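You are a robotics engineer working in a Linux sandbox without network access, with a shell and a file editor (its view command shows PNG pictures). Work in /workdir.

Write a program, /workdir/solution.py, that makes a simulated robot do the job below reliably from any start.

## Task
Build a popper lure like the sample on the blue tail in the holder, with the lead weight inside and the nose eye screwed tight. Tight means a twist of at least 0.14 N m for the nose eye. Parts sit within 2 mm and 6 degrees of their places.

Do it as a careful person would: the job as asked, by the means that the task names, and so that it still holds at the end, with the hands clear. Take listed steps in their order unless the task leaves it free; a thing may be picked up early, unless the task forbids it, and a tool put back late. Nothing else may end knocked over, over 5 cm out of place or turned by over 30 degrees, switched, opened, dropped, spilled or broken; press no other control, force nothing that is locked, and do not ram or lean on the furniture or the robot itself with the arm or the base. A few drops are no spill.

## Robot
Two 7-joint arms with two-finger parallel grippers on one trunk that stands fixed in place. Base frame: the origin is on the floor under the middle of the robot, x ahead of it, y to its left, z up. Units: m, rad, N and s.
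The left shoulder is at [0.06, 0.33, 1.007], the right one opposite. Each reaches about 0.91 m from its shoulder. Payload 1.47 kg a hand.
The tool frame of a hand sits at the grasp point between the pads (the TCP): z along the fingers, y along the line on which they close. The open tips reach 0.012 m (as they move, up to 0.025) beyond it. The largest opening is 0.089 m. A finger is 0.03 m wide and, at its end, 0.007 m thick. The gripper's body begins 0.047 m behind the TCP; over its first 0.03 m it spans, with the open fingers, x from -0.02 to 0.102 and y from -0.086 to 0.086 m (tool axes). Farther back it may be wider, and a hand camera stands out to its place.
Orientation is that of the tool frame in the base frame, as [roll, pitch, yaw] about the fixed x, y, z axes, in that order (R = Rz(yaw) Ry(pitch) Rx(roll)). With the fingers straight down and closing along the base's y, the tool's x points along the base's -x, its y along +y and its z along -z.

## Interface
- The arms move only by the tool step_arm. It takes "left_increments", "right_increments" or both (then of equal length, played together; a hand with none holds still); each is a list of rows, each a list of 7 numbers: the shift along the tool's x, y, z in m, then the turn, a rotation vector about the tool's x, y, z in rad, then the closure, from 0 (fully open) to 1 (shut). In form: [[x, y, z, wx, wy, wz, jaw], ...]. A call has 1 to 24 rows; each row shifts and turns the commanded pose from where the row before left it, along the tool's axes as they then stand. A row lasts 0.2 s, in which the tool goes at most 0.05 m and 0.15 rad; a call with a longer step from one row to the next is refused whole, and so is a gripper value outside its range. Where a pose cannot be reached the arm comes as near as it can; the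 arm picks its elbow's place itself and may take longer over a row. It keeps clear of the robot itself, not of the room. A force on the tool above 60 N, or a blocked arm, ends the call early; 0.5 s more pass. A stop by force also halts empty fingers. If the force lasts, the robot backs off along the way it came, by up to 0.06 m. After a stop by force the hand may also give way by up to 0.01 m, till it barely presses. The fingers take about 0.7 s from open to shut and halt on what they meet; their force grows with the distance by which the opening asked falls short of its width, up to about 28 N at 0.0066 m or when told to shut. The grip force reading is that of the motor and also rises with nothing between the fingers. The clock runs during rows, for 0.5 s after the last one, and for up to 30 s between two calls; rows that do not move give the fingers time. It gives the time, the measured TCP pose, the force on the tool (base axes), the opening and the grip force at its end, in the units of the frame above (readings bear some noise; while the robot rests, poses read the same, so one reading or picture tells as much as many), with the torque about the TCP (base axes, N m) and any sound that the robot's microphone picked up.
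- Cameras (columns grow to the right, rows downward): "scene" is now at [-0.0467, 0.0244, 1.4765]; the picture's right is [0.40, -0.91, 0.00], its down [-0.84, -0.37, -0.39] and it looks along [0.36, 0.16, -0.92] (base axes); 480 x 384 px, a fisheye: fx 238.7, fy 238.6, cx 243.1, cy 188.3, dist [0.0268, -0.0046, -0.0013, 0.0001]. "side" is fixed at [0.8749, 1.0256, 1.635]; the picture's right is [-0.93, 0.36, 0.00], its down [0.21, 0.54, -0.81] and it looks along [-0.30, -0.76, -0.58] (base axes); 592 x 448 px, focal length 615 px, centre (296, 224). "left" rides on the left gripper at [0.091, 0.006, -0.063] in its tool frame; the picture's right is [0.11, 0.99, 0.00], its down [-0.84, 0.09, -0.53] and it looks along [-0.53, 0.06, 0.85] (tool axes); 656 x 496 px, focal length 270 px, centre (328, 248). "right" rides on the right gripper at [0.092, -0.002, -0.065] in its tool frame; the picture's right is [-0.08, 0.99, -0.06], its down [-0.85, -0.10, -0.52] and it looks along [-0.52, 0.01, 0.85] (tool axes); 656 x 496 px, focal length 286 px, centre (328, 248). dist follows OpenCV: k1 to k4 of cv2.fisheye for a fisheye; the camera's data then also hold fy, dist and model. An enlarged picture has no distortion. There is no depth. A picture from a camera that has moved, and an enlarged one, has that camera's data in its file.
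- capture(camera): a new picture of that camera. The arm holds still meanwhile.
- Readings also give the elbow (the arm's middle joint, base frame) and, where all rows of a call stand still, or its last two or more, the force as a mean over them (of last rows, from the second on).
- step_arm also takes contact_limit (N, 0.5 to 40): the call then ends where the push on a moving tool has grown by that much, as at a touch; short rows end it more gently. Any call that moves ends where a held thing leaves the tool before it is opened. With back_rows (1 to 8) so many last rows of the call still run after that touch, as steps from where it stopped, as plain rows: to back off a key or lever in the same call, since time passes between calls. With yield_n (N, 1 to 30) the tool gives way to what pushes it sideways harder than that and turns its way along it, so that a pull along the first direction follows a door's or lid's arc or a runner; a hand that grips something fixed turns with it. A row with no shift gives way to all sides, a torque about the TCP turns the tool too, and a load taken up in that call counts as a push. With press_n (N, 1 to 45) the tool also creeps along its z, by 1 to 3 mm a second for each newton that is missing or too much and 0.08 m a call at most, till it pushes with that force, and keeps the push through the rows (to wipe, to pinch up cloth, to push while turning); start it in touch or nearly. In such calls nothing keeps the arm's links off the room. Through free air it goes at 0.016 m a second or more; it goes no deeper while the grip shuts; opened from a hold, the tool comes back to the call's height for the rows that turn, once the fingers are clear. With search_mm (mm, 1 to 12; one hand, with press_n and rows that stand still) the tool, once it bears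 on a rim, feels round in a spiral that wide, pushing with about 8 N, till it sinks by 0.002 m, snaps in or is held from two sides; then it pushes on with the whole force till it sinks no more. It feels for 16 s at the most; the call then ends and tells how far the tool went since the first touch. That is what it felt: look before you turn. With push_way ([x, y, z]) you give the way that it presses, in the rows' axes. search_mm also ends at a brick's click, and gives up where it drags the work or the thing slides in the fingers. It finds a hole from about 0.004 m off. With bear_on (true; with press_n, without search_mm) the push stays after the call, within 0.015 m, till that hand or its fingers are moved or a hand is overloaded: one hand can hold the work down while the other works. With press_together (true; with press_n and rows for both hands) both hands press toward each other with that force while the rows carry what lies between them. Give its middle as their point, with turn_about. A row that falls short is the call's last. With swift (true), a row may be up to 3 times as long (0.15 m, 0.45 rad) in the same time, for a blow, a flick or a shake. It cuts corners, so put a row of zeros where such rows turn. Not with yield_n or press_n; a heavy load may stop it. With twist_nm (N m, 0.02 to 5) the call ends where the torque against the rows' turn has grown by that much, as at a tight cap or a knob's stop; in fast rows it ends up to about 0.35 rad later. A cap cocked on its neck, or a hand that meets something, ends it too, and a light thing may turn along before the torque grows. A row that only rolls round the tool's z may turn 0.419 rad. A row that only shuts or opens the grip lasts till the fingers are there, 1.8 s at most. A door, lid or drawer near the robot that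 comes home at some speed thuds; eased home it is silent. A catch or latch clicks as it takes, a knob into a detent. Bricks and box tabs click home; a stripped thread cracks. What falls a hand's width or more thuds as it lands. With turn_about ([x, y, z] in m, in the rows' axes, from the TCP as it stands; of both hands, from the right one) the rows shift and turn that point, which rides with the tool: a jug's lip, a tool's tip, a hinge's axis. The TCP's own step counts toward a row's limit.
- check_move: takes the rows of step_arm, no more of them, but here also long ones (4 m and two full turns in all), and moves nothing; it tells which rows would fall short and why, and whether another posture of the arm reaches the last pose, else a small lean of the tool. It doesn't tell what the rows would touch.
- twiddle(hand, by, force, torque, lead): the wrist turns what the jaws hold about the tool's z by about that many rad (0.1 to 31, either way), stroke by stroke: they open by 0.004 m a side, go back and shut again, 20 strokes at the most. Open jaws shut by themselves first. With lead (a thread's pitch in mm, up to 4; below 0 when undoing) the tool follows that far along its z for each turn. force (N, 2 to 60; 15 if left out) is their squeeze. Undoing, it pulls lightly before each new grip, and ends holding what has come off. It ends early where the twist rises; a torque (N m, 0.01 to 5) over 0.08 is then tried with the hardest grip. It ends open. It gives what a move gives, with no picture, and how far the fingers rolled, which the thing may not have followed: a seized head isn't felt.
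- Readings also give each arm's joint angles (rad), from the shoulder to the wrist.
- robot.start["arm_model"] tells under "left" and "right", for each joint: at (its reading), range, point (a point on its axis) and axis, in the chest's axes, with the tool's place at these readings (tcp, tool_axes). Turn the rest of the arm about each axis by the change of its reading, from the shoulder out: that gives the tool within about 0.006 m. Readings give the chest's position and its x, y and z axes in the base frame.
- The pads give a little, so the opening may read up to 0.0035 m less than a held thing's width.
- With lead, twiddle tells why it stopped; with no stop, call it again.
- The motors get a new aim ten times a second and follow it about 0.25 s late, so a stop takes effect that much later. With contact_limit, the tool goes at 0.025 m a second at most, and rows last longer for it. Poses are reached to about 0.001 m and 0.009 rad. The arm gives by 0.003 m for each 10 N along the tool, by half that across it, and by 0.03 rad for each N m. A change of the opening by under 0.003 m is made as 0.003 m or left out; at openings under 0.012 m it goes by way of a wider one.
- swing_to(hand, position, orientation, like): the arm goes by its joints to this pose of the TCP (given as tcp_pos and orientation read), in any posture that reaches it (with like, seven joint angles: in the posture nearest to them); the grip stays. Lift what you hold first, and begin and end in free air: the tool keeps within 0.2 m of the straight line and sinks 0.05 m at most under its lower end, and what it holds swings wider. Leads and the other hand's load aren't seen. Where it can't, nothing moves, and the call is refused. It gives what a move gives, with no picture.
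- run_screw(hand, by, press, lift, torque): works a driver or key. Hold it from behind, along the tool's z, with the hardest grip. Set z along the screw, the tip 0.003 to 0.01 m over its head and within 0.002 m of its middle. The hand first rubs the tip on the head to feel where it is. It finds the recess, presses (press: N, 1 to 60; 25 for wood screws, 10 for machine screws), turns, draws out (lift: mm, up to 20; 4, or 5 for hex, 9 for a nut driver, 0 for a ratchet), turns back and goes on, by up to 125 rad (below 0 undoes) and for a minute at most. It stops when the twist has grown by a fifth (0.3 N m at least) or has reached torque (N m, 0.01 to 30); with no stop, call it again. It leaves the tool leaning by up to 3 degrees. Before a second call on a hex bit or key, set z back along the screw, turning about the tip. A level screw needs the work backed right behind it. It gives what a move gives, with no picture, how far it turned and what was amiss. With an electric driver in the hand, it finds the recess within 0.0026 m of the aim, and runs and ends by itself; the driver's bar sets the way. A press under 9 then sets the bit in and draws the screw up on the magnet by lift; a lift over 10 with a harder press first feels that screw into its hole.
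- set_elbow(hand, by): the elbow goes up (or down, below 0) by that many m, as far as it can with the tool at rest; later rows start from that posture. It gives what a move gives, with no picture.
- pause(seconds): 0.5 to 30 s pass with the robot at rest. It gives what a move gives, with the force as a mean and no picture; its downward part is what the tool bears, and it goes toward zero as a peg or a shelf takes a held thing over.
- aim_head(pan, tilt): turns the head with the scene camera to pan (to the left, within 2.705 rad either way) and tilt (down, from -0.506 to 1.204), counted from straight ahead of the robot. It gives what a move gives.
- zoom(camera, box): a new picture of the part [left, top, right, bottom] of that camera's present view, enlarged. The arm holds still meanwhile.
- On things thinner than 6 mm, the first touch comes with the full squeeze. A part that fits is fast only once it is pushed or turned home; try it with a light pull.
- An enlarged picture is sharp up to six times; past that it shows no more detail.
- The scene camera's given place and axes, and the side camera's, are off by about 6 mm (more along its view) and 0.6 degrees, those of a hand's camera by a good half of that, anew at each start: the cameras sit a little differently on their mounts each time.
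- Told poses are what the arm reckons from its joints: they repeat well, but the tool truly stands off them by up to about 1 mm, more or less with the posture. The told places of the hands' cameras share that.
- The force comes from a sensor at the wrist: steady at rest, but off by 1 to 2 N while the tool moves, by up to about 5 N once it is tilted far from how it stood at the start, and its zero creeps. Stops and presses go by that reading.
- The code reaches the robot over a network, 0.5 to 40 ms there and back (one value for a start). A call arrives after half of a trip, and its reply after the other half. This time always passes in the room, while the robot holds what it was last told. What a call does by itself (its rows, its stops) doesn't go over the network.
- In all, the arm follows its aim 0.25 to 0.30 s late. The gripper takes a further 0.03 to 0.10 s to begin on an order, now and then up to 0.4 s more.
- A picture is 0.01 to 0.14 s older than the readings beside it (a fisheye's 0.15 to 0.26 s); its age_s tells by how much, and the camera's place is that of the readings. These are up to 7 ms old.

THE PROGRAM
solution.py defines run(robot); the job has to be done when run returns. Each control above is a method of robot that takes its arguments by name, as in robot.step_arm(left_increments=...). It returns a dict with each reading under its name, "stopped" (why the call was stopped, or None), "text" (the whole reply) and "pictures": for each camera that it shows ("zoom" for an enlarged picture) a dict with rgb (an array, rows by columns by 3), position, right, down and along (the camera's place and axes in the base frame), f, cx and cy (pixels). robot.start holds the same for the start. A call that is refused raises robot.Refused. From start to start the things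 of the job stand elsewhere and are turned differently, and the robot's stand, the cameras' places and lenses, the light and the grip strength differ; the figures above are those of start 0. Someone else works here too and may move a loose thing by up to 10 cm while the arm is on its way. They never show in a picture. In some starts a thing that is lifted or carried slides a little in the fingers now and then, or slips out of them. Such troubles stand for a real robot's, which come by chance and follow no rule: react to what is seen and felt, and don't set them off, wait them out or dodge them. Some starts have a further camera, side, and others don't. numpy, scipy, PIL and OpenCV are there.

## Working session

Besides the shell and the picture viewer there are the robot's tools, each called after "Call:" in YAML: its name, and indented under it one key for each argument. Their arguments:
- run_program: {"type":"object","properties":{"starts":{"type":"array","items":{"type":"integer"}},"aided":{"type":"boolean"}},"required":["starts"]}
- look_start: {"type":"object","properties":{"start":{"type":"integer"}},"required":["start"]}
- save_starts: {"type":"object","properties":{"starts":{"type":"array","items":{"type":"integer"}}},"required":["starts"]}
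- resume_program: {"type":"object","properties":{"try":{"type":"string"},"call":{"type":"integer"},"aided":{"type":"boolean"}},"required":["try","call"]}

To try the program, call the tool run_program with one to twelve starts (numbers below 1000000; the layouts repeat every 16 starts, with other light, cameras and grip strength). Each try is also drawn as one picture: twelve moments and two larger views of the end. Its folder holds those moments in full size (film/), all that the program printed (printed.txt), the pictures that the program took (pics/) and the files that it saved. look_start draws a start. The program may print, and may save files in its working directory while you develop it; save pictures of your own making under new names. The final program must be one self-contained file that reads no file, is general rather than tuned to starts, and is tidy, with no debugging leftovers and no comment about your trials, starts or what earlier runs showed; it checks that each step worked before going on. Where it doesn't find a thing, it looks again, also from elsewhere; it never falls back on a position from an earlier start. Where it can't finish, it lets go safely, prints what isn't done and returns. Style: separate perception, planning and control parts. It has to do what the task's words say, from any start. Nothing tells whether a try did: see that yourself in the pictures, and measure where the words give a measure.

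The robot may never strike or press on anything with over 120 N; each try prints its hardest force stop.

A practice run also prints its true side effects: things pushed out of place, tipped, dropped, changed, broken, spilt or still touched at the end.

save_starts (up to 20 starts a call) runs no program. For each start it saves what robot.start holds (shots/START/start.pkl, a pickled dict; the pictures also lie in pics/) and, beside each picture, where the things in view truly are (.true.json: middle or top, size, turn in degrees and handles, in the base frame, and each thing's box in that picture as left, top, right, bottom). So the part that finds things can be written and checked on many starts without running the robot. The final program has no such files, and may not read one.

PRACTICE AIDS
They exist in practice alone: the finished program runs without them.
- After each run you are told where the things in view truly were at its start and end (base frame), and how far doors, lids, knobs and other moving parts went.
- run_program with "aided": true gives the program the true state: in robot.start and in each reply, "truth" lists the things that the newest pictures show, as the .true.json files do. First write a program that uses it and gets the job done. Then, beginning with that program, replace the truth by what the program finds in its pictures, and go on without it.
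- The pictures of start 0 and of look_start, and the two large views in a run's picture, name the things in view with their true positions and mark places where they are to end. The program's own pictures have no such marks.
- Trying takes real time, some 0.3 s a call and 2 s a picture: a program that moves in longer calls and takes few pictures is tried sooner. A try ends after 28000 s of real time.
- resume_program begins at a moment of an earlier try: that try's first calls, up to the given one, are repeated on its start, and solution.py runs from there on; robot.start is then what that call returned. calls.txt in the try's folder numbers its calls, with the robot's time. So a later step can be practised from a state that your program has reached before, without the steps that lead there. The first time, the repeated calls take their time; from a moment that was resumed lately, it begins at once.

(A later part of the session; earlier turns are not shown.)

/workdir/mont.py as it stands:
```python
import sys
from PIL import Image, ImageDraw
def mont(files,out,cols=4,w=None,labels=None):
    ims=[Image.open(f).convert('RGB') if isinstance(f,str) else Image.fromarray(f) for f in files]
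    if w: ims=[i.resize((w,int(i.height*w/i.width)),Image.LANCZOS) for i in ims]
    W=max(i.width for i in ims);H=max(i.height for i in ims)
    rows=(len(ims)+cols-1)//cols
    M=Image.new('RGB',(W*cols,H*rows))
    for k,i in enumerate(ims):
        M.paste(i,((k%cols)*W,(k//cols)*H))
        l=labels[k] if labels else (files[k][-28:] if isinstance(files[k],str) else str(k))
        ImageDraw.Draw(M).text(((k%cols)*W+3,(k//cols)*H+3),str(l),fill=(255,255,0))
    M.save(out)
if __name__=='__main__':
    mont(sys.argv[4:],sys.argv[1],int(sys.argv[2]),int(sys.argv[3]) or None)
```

View /workdir/tmp/side.png

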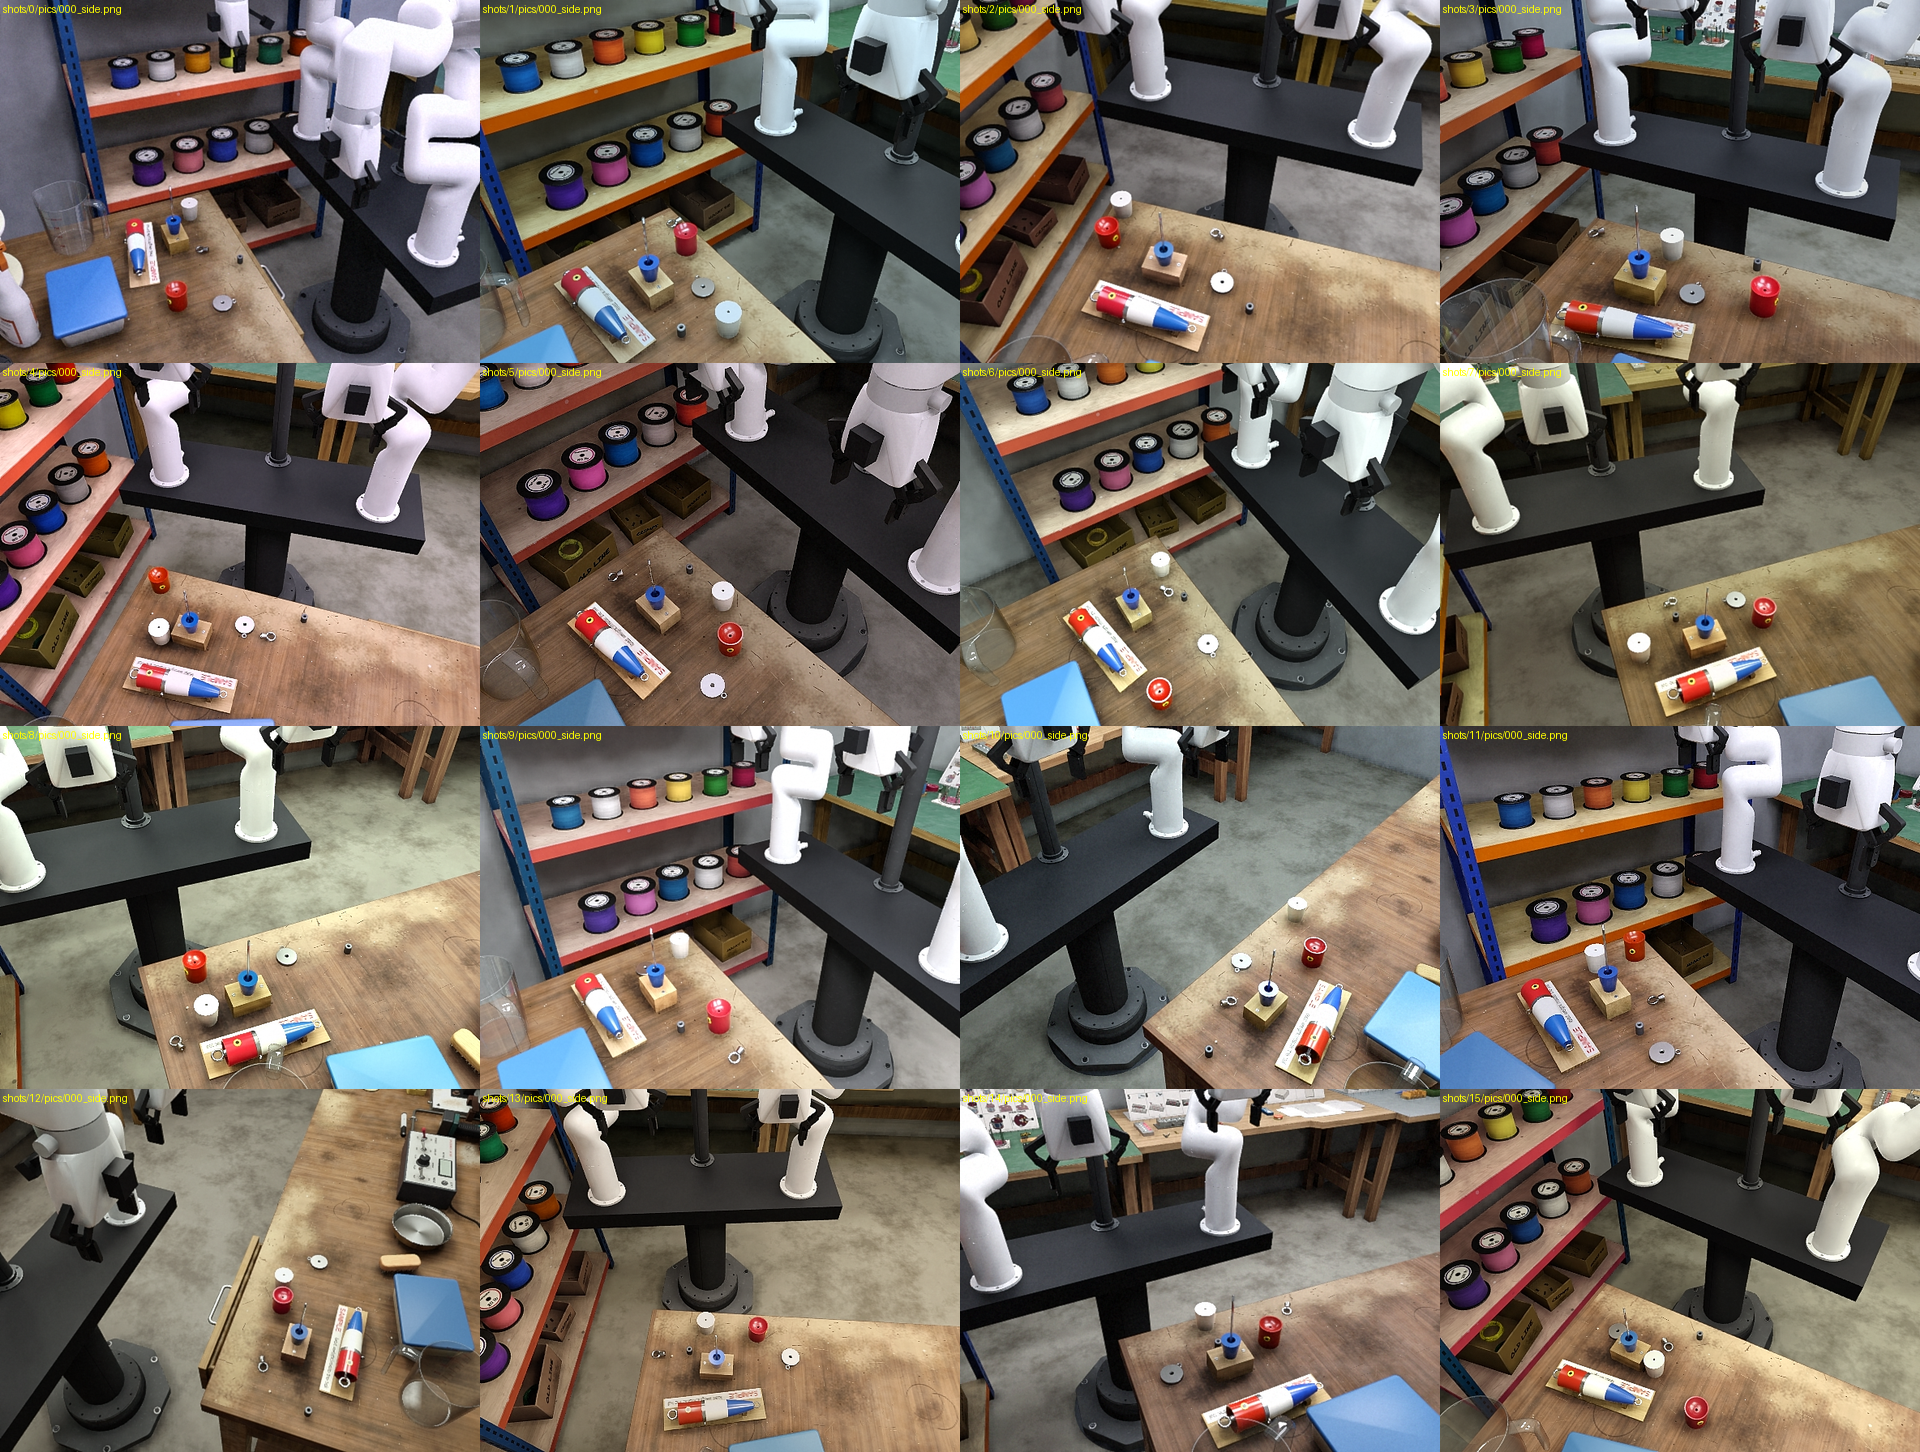

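Call:
look_start:
  start: 13

```text
time: 0.0
left_tcp_pos: [0.3514, 0.1742, 1.1455]
left_orientation: [-3.142, 0.0, -3.14]
left_contact_force: [0.0, -0.1, -0.1]
left_ft_torque: [0.0, 0.01, -0.01]
left_gripper_width: 0.0887
left_grasp_force: 0.0
left_joint angles: [0.993, -0.499, -0.346, 1.962, -0.164, 1.653, -2.466]
left_elbow: [0.022, 0.421, 1.288]
right_tcp_pos: [0.3655, -0.1406, 1.193]
right_orientation: [3.14, 0.004, -3.141]
right_contact_force: [-0.1, 0.1, 0.1]
right_ft_torque: [-0.02, 0.0, 0.01]
right_gripper_width: 0.0887
right_grasp_force: 0.1
right_joint angles: [1.061, -0.344, -0.372, 1.702, -0.126, 1.758, -2.456]
right_elbow: [0.0509, -0.3851, 1.299]
chest position: [-0.0, 0.0001, 1.0071]
chest axes: [[1.0, -0.0002, 0.0], [0.0002, 1.0, 0.0], [0.0, 0.0, 1.0]]
head pan, tilt: [-0.047, 0.75]
pictures: runs/002_start13/pics/000_scene.png, runs/002_start13/pics/000_right.png, runs/002_start13/pics/000_left.png, runs/002_start13/pics/000_side.png
```

```bash
cd /workdir; python3 mont.py tmp/left.png 4 480 $(for i in $(seq 0 15); do echo shots/$i/pics/000_left.png; done)
```

```text
(no output)
```

View /workdir/tmp/left.png

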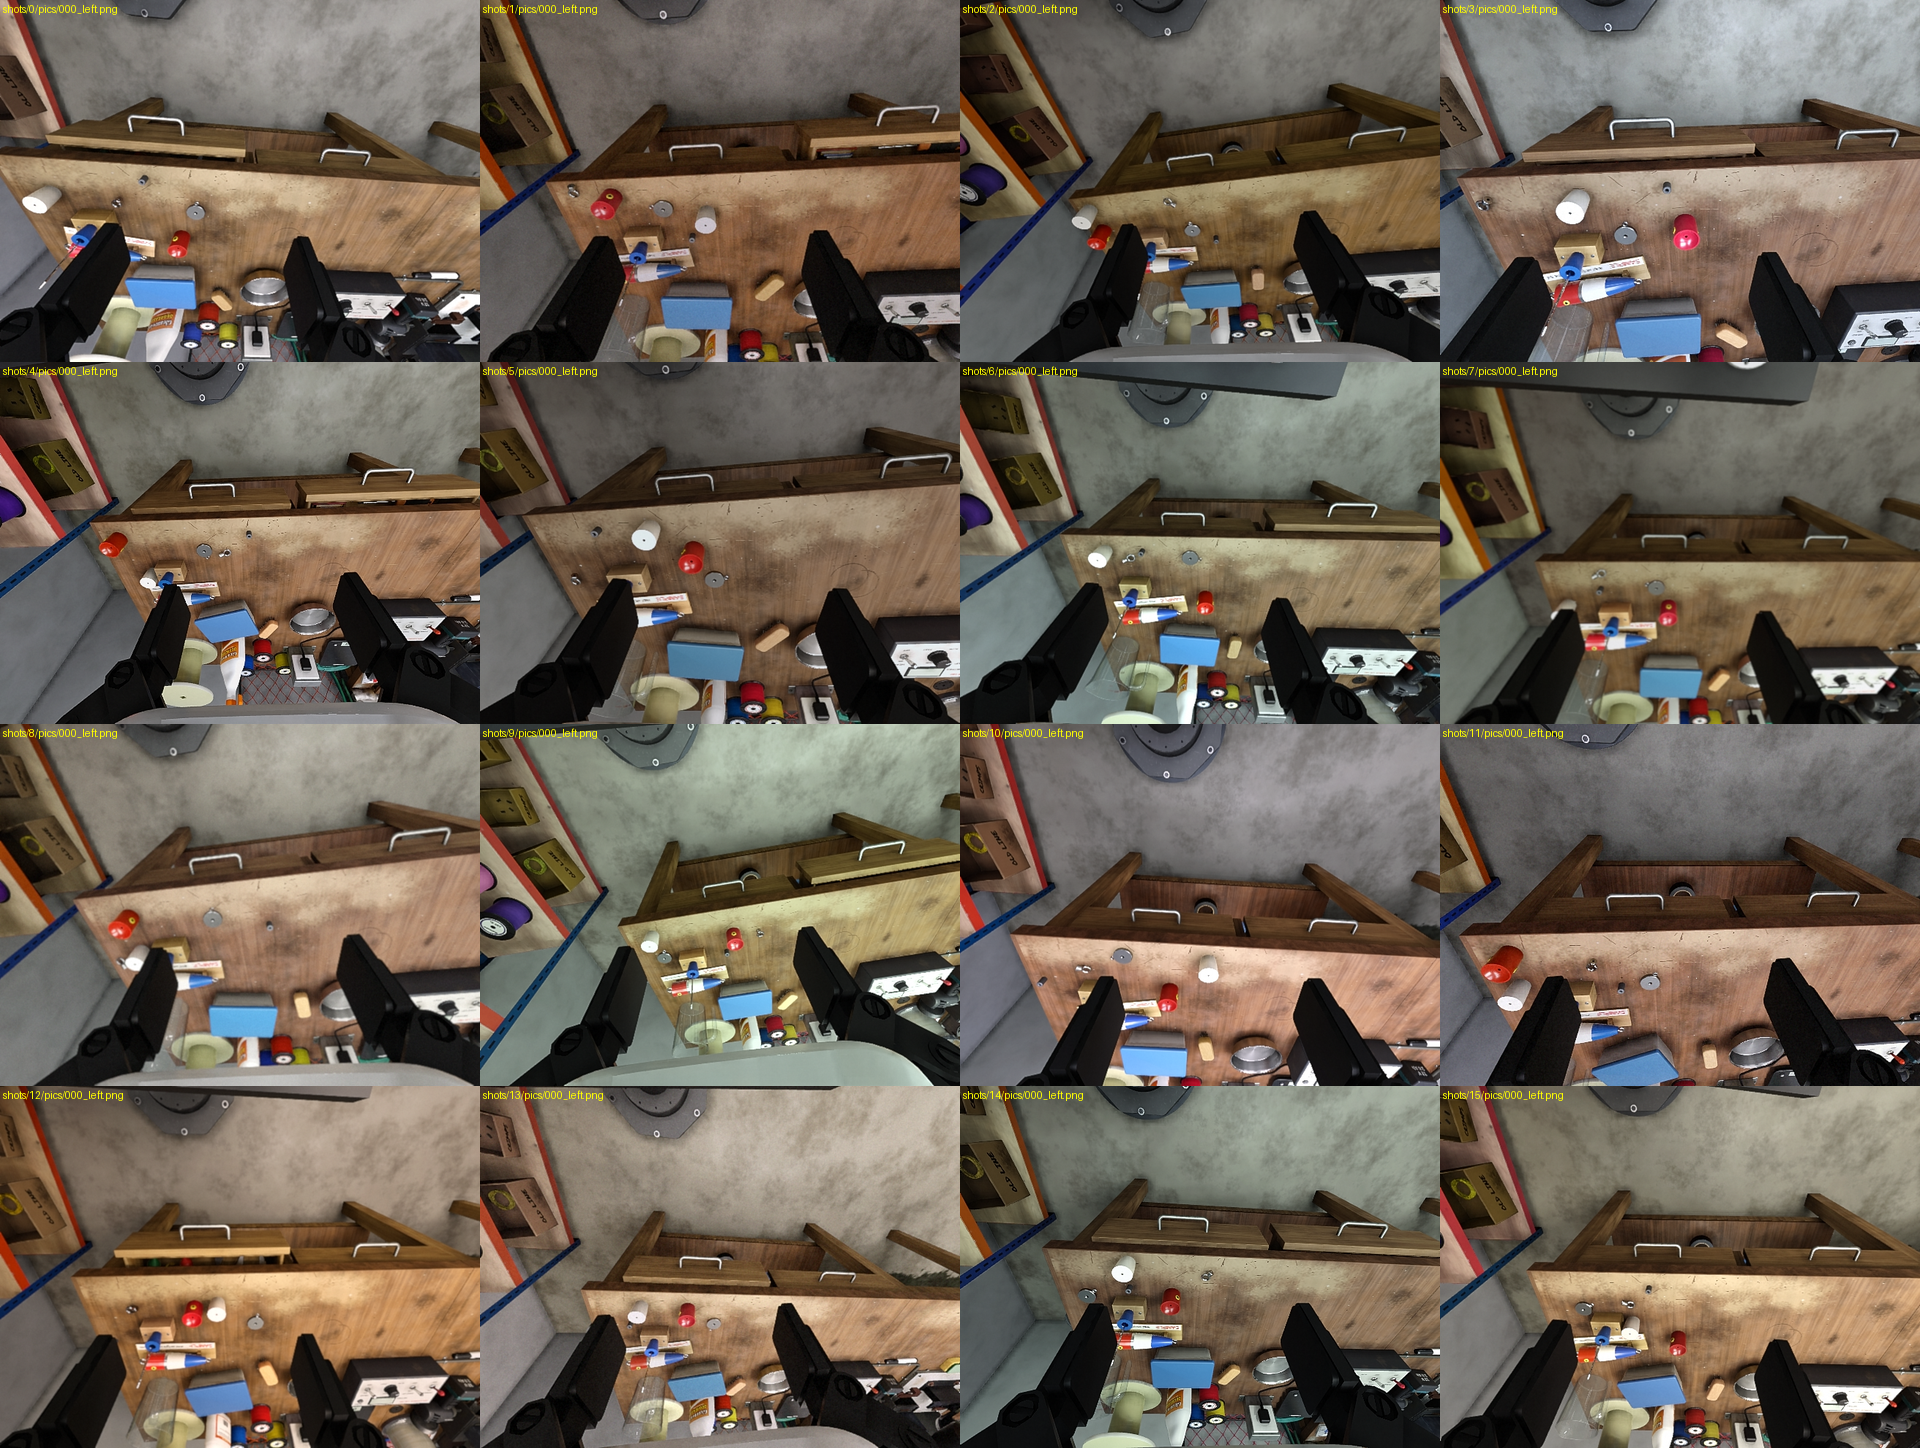

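```bash
cd /workdir; cat > lib0.py <<'E'
import numpy as np, pickle
from scipy.spatial.transform import Rotation as Rot
DOWN=np.array([[-1.,0,0],[0,1,0],[0,0,-1]])
def Rz(a): return Rot.from_rotvec([0,0,a]).as_matrix()
def Ry(a): return Rot.from_rotvec([0,a,0]).as_matrix()
def Rx(a): return Rot.from_rotvec([a,0,0]).as_matrix()
def proj(c,P):
    d=np.asarray(P,float)-np.array(c['position'])
    z=d@np.array(c['along'])
    return np.stack([c['cx']+c['f']*(d@np.array(c['right']))/z,c['cy']+c['f']*(d@np.array(c['down']))/z],-1)
class Arm:
    def __init__(s,robot,side,st):
        s.r=robot;s.side=side;s.st=st;s.jaw=0.
    @property
    def last(s): return s.st['last']
    @property
    def p(s): return np.array(s.last[s.side+'_tcp_pos'])
    @property
    def R(s): return Rot.from_euler('xyz',s.last[s.side+'_orientation']).as_matrix()
    def g(s,k): return s.last[s.side+'_'+k]
    def step(s,rows,**kw):
        r=s.r.step_arm(**{s.side+'_increments':[[float(v) for v in x] for x in rows]},**kw); s.st['last']=r
        return r
    def rows(s,p,R,v=0.04,w=0.14,jaw=None):
        if jaw is not None: s.jaw=jaw
        p0,R0=s.p,s.R
        if R is None:R=R0
        rv=Rot.from_matrix(R0.T@R).as_rotvec(); d=np.asarray(p)-p0
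        n=int(max(1,np.ceil(np.linalg.norm(d)/v),np.ceil(np.linalg.norm(rv)/w)))
        rows=[]
        for i in range(n):
            Ri=R0@Rot.from_rotvec(rv*i/n).as_matrix()
            rows.append([*(Ri.T@d/n),*(rv/n),s.jaw])
        return rows
    def go(s,p,R=None,v=0.04,w=0.14,jaw=None,**kw):
        if R is None:R=s.R
        rows=s.rows(p,R,v,w,jaw)
        for i in range(0,len(rows),24):
            r=s.step(rows[i:i+24],**kw)
            if r['stopped']: break
        print(s.side,'go',np.round(p,4),'err mm',np.round((s.p-p)*1000,1),'rot',np.round(Rot.from_matrix(s.R@R.T).as_rotvec(),3),r['stopped'],'F',s.g('contact_force'),'w',s.g('gripper_width'),'t',r['time'],s.g('joint angles'))
        return r
    def zoom(s,P,size):
        c=s.r.capture(camera=s.side)['pictures'][s.side]
        uv=proj(c,P); z=(np.array(P)-c['position'])@np.array(c['along']); h=size/z*c['f']/2
        box=[int(max(0,uv[0]-h*1.32)),int(max(0,uv[1]-h)),int(min(655,uv[0]+h*1.32)),int(min(495,uv[1]+h))]
        r=s.r.zoom(camera=s.side,box=box)
        z=r['pictures']['zoom']
        print('zoom',box,z['rgb'].shape,{k:v for k,v in z.items() if k!='rgb'},{k:v for k,v in c.items() if k!='rgb'})
        return z
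E
cat > e1.py <<'E'
def run(robot):
    st={'last':robot.start}
    L=Arm(robot,'left',st);R=Arm(robot,'right',st)
    print(robot.start['truth'])
    T={t['name']:t for t in (robot.start['truth']['things'] if isinstance(robot.start['truth'],dict) else robot.start['truth'])}
    r=R.go([0.35,-0.3,1.15],DOWN)
    print(r['text'], r.keys(), r['pictures'].keys())
    tail=np.array(T['blue lure tail']['centre'])
    for n in ['lead weight','nose eye','white lure body','silver hook collar','red lure head']:
        c=np.array(T[n]['centre'])
        L.go([c[0]-0.03,c[1],1.02],DOWN)
        L.zoom(c,0.07)
    L.go([tail[0]+0.06,tail[1],1.03],DOWN)
    L.zoom([0.769,0.133,0.827],0.2)
    L.zoom([0.769,0.133-0.05,0.827],0.1)
    L.zoom([0.769,0.133+0.05,0.827],0.1)
    L.zoom([tail[0],tail[1],0.87],0.08)
    L.go([tail[0]-0.03,tail[1],1.01],DOWN)
    L.zoom([tail[0],tail[1],0.96],0.05)
    L.zoom([tail[0],tail[1],0.86],0.1)
    L.go([tail[0]-0.14,tail[1],0.93],Ry(-0.7)@DOWN)
    L.zoom([tail[0],tail[1],0.89],0.2)
    L.zoom([tail[0],tail[1],0.96],0.05)
    L.zoom([tail[0],tail[1],0.85],0.1)
    L.zoom(T['nose eye']['centre'],0.05)
    L.zoom(T['white lure body']['centre'],0.07)
E
cat lib0.py e1.py > solution.py
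```

```text
(no output)
```

Call:
run_program:
  starts: [0]
  aided: true

```text
start 0: the program ran to its end; ended at 18 s after 41 calls; force stops 0; side effects: none; picture: runs/003_start0/film.png
truly, at the start (base frame, m): lead weight middle [0.562, 0.246, 0.812], turned -33.0 degrees; white lure body middle [0.62, 0.04, 0.825], turned 171.0 degrees; silver hook collar middle [0.639, 0.351, 0.806], turned 175.0 degrees; red lure head middle [0.732, 0.314, 0.826], turned -65.0 degrees; nose eye middle [0.633, 0.176, 0.807], turned 55.0 degrees; blue lure tail middle [0.684, 0.125, 0.89], turned -89.0 degrees
truly, at the end (base frame, m): lead weight middle [0.562, 0.246, 0.812], turned -33.0 degrees; white lure body middle [0.62, 0.04, 0.825], turned 171.0 degrees; silver hook collar middle [0.639, 0.351, 0.806], turned 175.0 degrees; red lure head middle [0.732, 0.314, 0.826], turned -65.0 degrees; nose eye middle [0.633, 0.176, 0.807], turned 55.0 degrees; blue lure tail middle [0.684, 0.125, 0.89], turned -89.0 degrees; lure sample middle [0.769, 0.133, 0.827], turned -99.0 degrees; green fishing float middle [0.589, 0.091, 0.679], turned -103.0 degrees; yellow fishing float middle [0.618, 0.137, 0.679], turned 81.0 degrees; red fishing float middle [0.587, 0.183, 0.679], turned -81.0 degrees; large lead pyramid sinker middle [0.575, 0.273, 0.676], turned 82.0 degrees; tackle drawer middle [0.677, 0.246, 0.683], slid to 0.0453 (shut 0.0, open 0.32); medium lead pyramid sinker middle [0.581, 0.335, 0.674], turned -106.0 degrees; small lead pyramid sinker middle [0.572, 0.397, 0.672], turned -76.0 degrees; measuring jug middle [0.904, 0.039, 0.875], turned 148.0 degrees; blue tub lid middle [0.91, 0.266, 0.859], turned -89.0 degrees
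truly, parts that move: tackle drawer slides from 0 (shut) to 320 (open) mm: 45.3 at the start, 45.3 to 45.3 on the way, 45.3 at the end; degreaser bottle trigger turns from 0 (shut) to 20 (open) degrees: -0 at the start, -0 to -0 on the way, -0 at the end
445, 410] (496, 656, 3) {'position': array([0.4345, 0.1314, 0.9186]), 'right': array([-0.0832,  0.994 , -0.0711]), 'down': array([0.3029, 0.0931, 0.9485]), 'along': array([ 0.9494,  0.0573, -0.3088]), 'f': 608.5, 'cx': 391.1, 'cy': 130.8, 'age_s': 0.049} {'position': array([0.4345, 0.1314, 0.9185]), 'right': array([-0.0831,  0.994 , -0.071 ]), 'down': array([0.3027, 0.0931, 0.9485]), 'along': array([ 0.9494,  0.0573, -0.3087]), 'f': 269.9, 'cx': 328.0, 'cy': 248.0, 'age_s': 0.029}
zoom [251, 355, 331, 416] (496, 656, 3) {'position': array([0.4344, 0.1314, 0.9186]), 'right': array([-0.0832,  0.994 , -0.0711]), 'down': array([0.303 , 0.0932, 0.9484]), 'along': array([ 0.9494,  0.0573, -0.309 ]), 'f': 2194.5, 'cx': 628.9, 'cy': -870.0, 'age_s': 0.046} {'position': array([0.4345, 0.1314, 0.9186]), 'right': array([-0.0832,  0.994 , -0.0711]), 'down': array([0.303 , 0.0932, 0.9484]), 'along': array([ 0.9494,  0.0573, -0.3089]), 'f': 269.9, 'cx': 328.0, 'cy': 248.0, 'age_s': 0.036}
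zoom [235, 205, 373, 310] (496, 656, 3) {'position': array([0.4344, 0.1314, 0.9187]), 'right': array([-0.0833,  0.994 , -0.0712]), 'down': array([0.3031, 0.0933, 0.9484]), 'along': array([ 0.9493,  0.0573, -0.3091]), 'f': 1274.9, 'cx': 441.4, 'cy': 203.1, 'age_s': 0.043} {'position': array([0.4344, 0.1314, 0.9187]), 'right': array([-0.0832,  0.994 , -0.0712]), 'down': array([0.303 , 0.0933, 0.9484]), 'along': array([ 0.9493,  0.0573, -0.309 ]), 'f': 269.9, 'cx': 328.0, 'cy': 248.0, 'age_s': 0.033}
zoom [331, 168, 410, 228] (496, 656, 3) {'position': array([0.4344, 0.1314, 0.9187]), 'right': array([-0.0833,  0.9939, -0.0712]), 'down': array([0.3032, 0.0934, 0.9483]), 'along': array([ 0.9493,  0.0574, -0.3092]), 'f': 2231.0, 'cx': -23.3, 'cy': 661.3, 'age_s': 0.049} {'position': array([0.4344, 0.1314, 0.9187]), 'right': array([-0.0833,  0.994 , -0.0712]), 'down': array([0.3032, 0.0933, 0.9484]), 'along': array([ 0.9493,  0.0573, -0.3091]), 'f': 269.9, 'cx': 328.0, 'cy': 248.0, 'age_s': 0.029}
zoom [131, 145, 255, 239] (496, 656, 3) {'position': array([0.4344, 0.1314, 0.9188]), 'right': array([-0.0834,  0.9939, -0.0713]), 'down': array([0.3033, 0.0934, 0.9483]), 'along': array([ 0.9492,  0.0574, -0.3093]), 'f': 1424.1, 'cx': 1040.3, 'cy': 543.5, 'age_s': 0.046} {'position': array([0.4344, 0.1314, 0.9188]), 'right': array([-0.0834,  0.9939, -0.0713]), 'down': array([0.3033, 0.0934, 0.9483]), 'along': array([ 0.9492,  0.0574, -0.3093]), 'f': 269.9, 'cx': 328.0, 'cy': 248.0, 'age_s': 0.036}
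```

```bash
cd /workdir; grep -v '^zoom' runs/003_start0/printed.txt | cut -c1-420; ls runs/003_start0 runs/003_start0/pics | head -120 | tr '\n' ' '; cat runs/003_start0/calls.txt | cut -c1-150 | head -20;  python3 mont.py tmp/a.png 3 0 $(ls runs/003_start0/pics/*zoom*.png | head -9);python3 mont.py tmp/b.png 3 0 $(ls runs/003_start0/pics/*zoom*.png | tail -n +10)
```

```text
[{'name': 'lead weight', 'centre': [0.562, 0.246, 0.812], 'size': [0.014, 0.014, 0.02], 'yaw': -33.0, 'tilt': 0, 'foot_top_z': [0.802, 0.822]}, {'name': 'white lure body', 'centre': [0.62, 0.04, 0.825], 'size': [0.042, 0.042, 0.045], 'yaw': 171.0, 'tilt': 0, 'foot_top_z': [0.802, 0.847]}, {'name': 'silver hook collar', 'centre': [0.639, 0.351, 0.806], 'size': [0.052, 0.042, 0.008], 'yaw': 175.0, 'tilt': 0, 'foot_top_
right go [ 0.35 -0.3   1.15] err mm [ 0.5  0.2 -0.6] rot [-0.001  0.    -0.001] None F [0.2, 0.0, 0.1] w 0.0889 t 2.8 [0.278, -0.583, -0.11, 2.037, -0.061, 1.684, -2.962]
time: 2.8
left_tcp_pos: [0.4188, 0.4096, 1.0949]
left_orientation: [-3.141, 0.0, -3.141]
left_contact_force: [0.0, -0.1, 0.0]
left_ft_torque: [0.01, -0.01, -0.01]
left_gripper_width: 0.0889
left_grasp_force: 0.1
left_joint angles: [-1.122, -0.513, 0.675, 2.03, 0.312, 1.529, 2.615]
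left_elbow: [0.0431, 0.2181, 1.2819]
right_tcp_pos: [0.3505, -0.2998, 1.1494]
right_orientation: [-3.141, 0.0, 3.141]
right_contact_force: [0.2, 0.0, 0.1]
right_ft_torque: [0.01, 0.02, 0.02]
right_gripper_width: 0.0889
right_grasp_force: 0.0
right_joint angles: [0.278, -0.583, -0.11, 2.037, -0.061, 1.684, -2.962]
right_elbow: [-0.0508, -0.368, 1.2799]
right joints allow a turn about the tool's z of: [6.283, -1.571]
chest position: [-0.0001, -0.0, 1.0069]
chest axes: [[1.0, 0.0, 0.0], [0.0, 1.0, 0.0], [0.0, 0.0, 1.0]]
head pan, tilt: [0.417, 1.169] dict_keys(['stopped', 'text', 'time', 'left_tcp_pos', 'left_orientation', 'left_contact_force', 'left_ft_torque', 'left_gripper_width', 'left_grasp_force', 'left_joint angles', 'left_elbow', 'right_tcp_pos', 'right_orientation', 'right_contact_force', 'right_ft_torque', 'right_gripper_width', 'right_grasp_force', 'right_joint angles', 'right_elbow', "right joints allow a turn about the 
left go [0.532 0.246 1.02 ] err mm [0.2 0.  0.1] rot [-0.     0.003  0.002] None F [-0.1, 0.8, 0.3] w 0.0889 t 4.5 [-1.524, -0.4, 1.494, 1.861, 0.408, 1.337, 3.005]
left go [0.603 0.176 1.02 ] err mm [ 0.6  0.  -0.5] rot [0.004 0.004 0.   ] None F [0.2, 0.1, 0.1] w 0.0889 t 5.6 [-1.946, -0.71, 1.775, 1.456, 0.689, 1.529, 2.998]
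left go [0.59 0.04 1.02] err mm [-1.3  1.2  1. ] rot [-0.002 -0.009 -0.006] None F [-0.3, -0.3, -0.1] w 0.0889 t 8.0 [-1.958, -1.344, 1.105, 1.197, 1.518, 2.075, 3.056]
left go [0.609 0.351 1.02 ] err mm [-0.7 -2.2 -0.1] rot [-0.002  0.003  0.004] None F [0.0, 0.3, 0.2] w 0.0889 t 10.9 [-2.299, -1.333, 1.115, 1.475, 1.353, 2.039, 2.405]
left go [0.702 0.314 1.02 ] err mm [ 0.5  0.1 -0.2] rot [ 0.002 -0.002  0.002] None F [0.1, 0.4, -0.1] w 0.0889 t 12.2 [-2.597, -1.232, 1.29, 0.881, 1.471, 1.995, 2.737]
left go [0.744 0.125 1.03 ] err mm [-23.7 103.8  -6.2] rot [ 0.    -0.004  0.002] None F [-0.2, 0.2, 0.0] w 0.0889 t 14.4 [-2.761, -1.176, 1.401, 0.414, 1.557, 1.993, 3.074]
left go [0.654 0.125 1.01 ] err mm [-1.3 -0.2  1.1] rot [-0.002 -0.005 -0.002] None F [-0.1, -0.5, 0.0] w 0.0889 t 16.0 [-2.18, -1.262, 1.265, 1.061, 1.435, 1.976, 2.964]
left go [0.544 0.125 0.93 ] err mm [-0.1  0.8 -0.5] rot [-0.004  0.003 -0.003] None F [1.2, 2.2, 0.7] w 0.0889 t 17.7 [-1.197, -1.737, 1.323, 2.358, 1.787, 1.22, 2.73]
runs/003_start0: calls.txt film film.png pics printed.txt solution.py  runs/003_start0/pics: 000_left.json 000_left.png 000_right.json 000_right.png 000_scene.json 000_scene.png 000_side.json 000_side.png 003_left.json 003_left.png 004_zoom.json 004_zoom.png 007_left.json 007_left.png 008_zoom.json 008_zoom.png 010_left.json 010_left.png 011_zoom.json 011_zoom.png 014_left.json 014_left.png 015_zoom.json 015_zoom.png 017_left.json 017_left.png 018_zoom.json 018_zoom.png 020_left.json 020_left.png 021_zoom.json 021_zoom.png 022_left.json 022_left.png 023_zoom.json 023_zoom.png 024_left.json 024_left.png 025_zoom.json 025_zoom.png 026_left.json 026_left.png 027_zoom.json 027_zoom.png 030_left.json 030_left.png 031_zoom.json 031_zoom.png 032_left.json 032_left.png 033_zoom.json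 033_zoom.png 035_left.json 035_left.png 036_zoom.json 036_zoom.png 037_left.json 037_left.png 038_zoom.json 038_zoom.png 039_left.json 039_left.png 040_zoom.json 040_zoom.png 041_left.json 041_left.png 042_zoom.json 042_zoom.png 043_left.json 043_left.png 044_zoom.json 044_zoom.png 1 2.8 s step_arm
2 4.5 s step_arm
3 4.5 s capture
4 4.5 s zoom
5 5.6 s step_arm
6 5.6 s capture
7 5.7 s zoom
8 8.0 s step_arm
9 8.0 s capture
10 8.0 s zoom
11 10.9 s step_arm
12 10.9 s capture
13 10.9 s zoom
14 12.2 s step_arm
15 12.2 s capture
16 12.3 s zoom
17 14.4 s step_arm
18 14.4 s capture
19 14.4 s zoom
20 14.4 s capture
```

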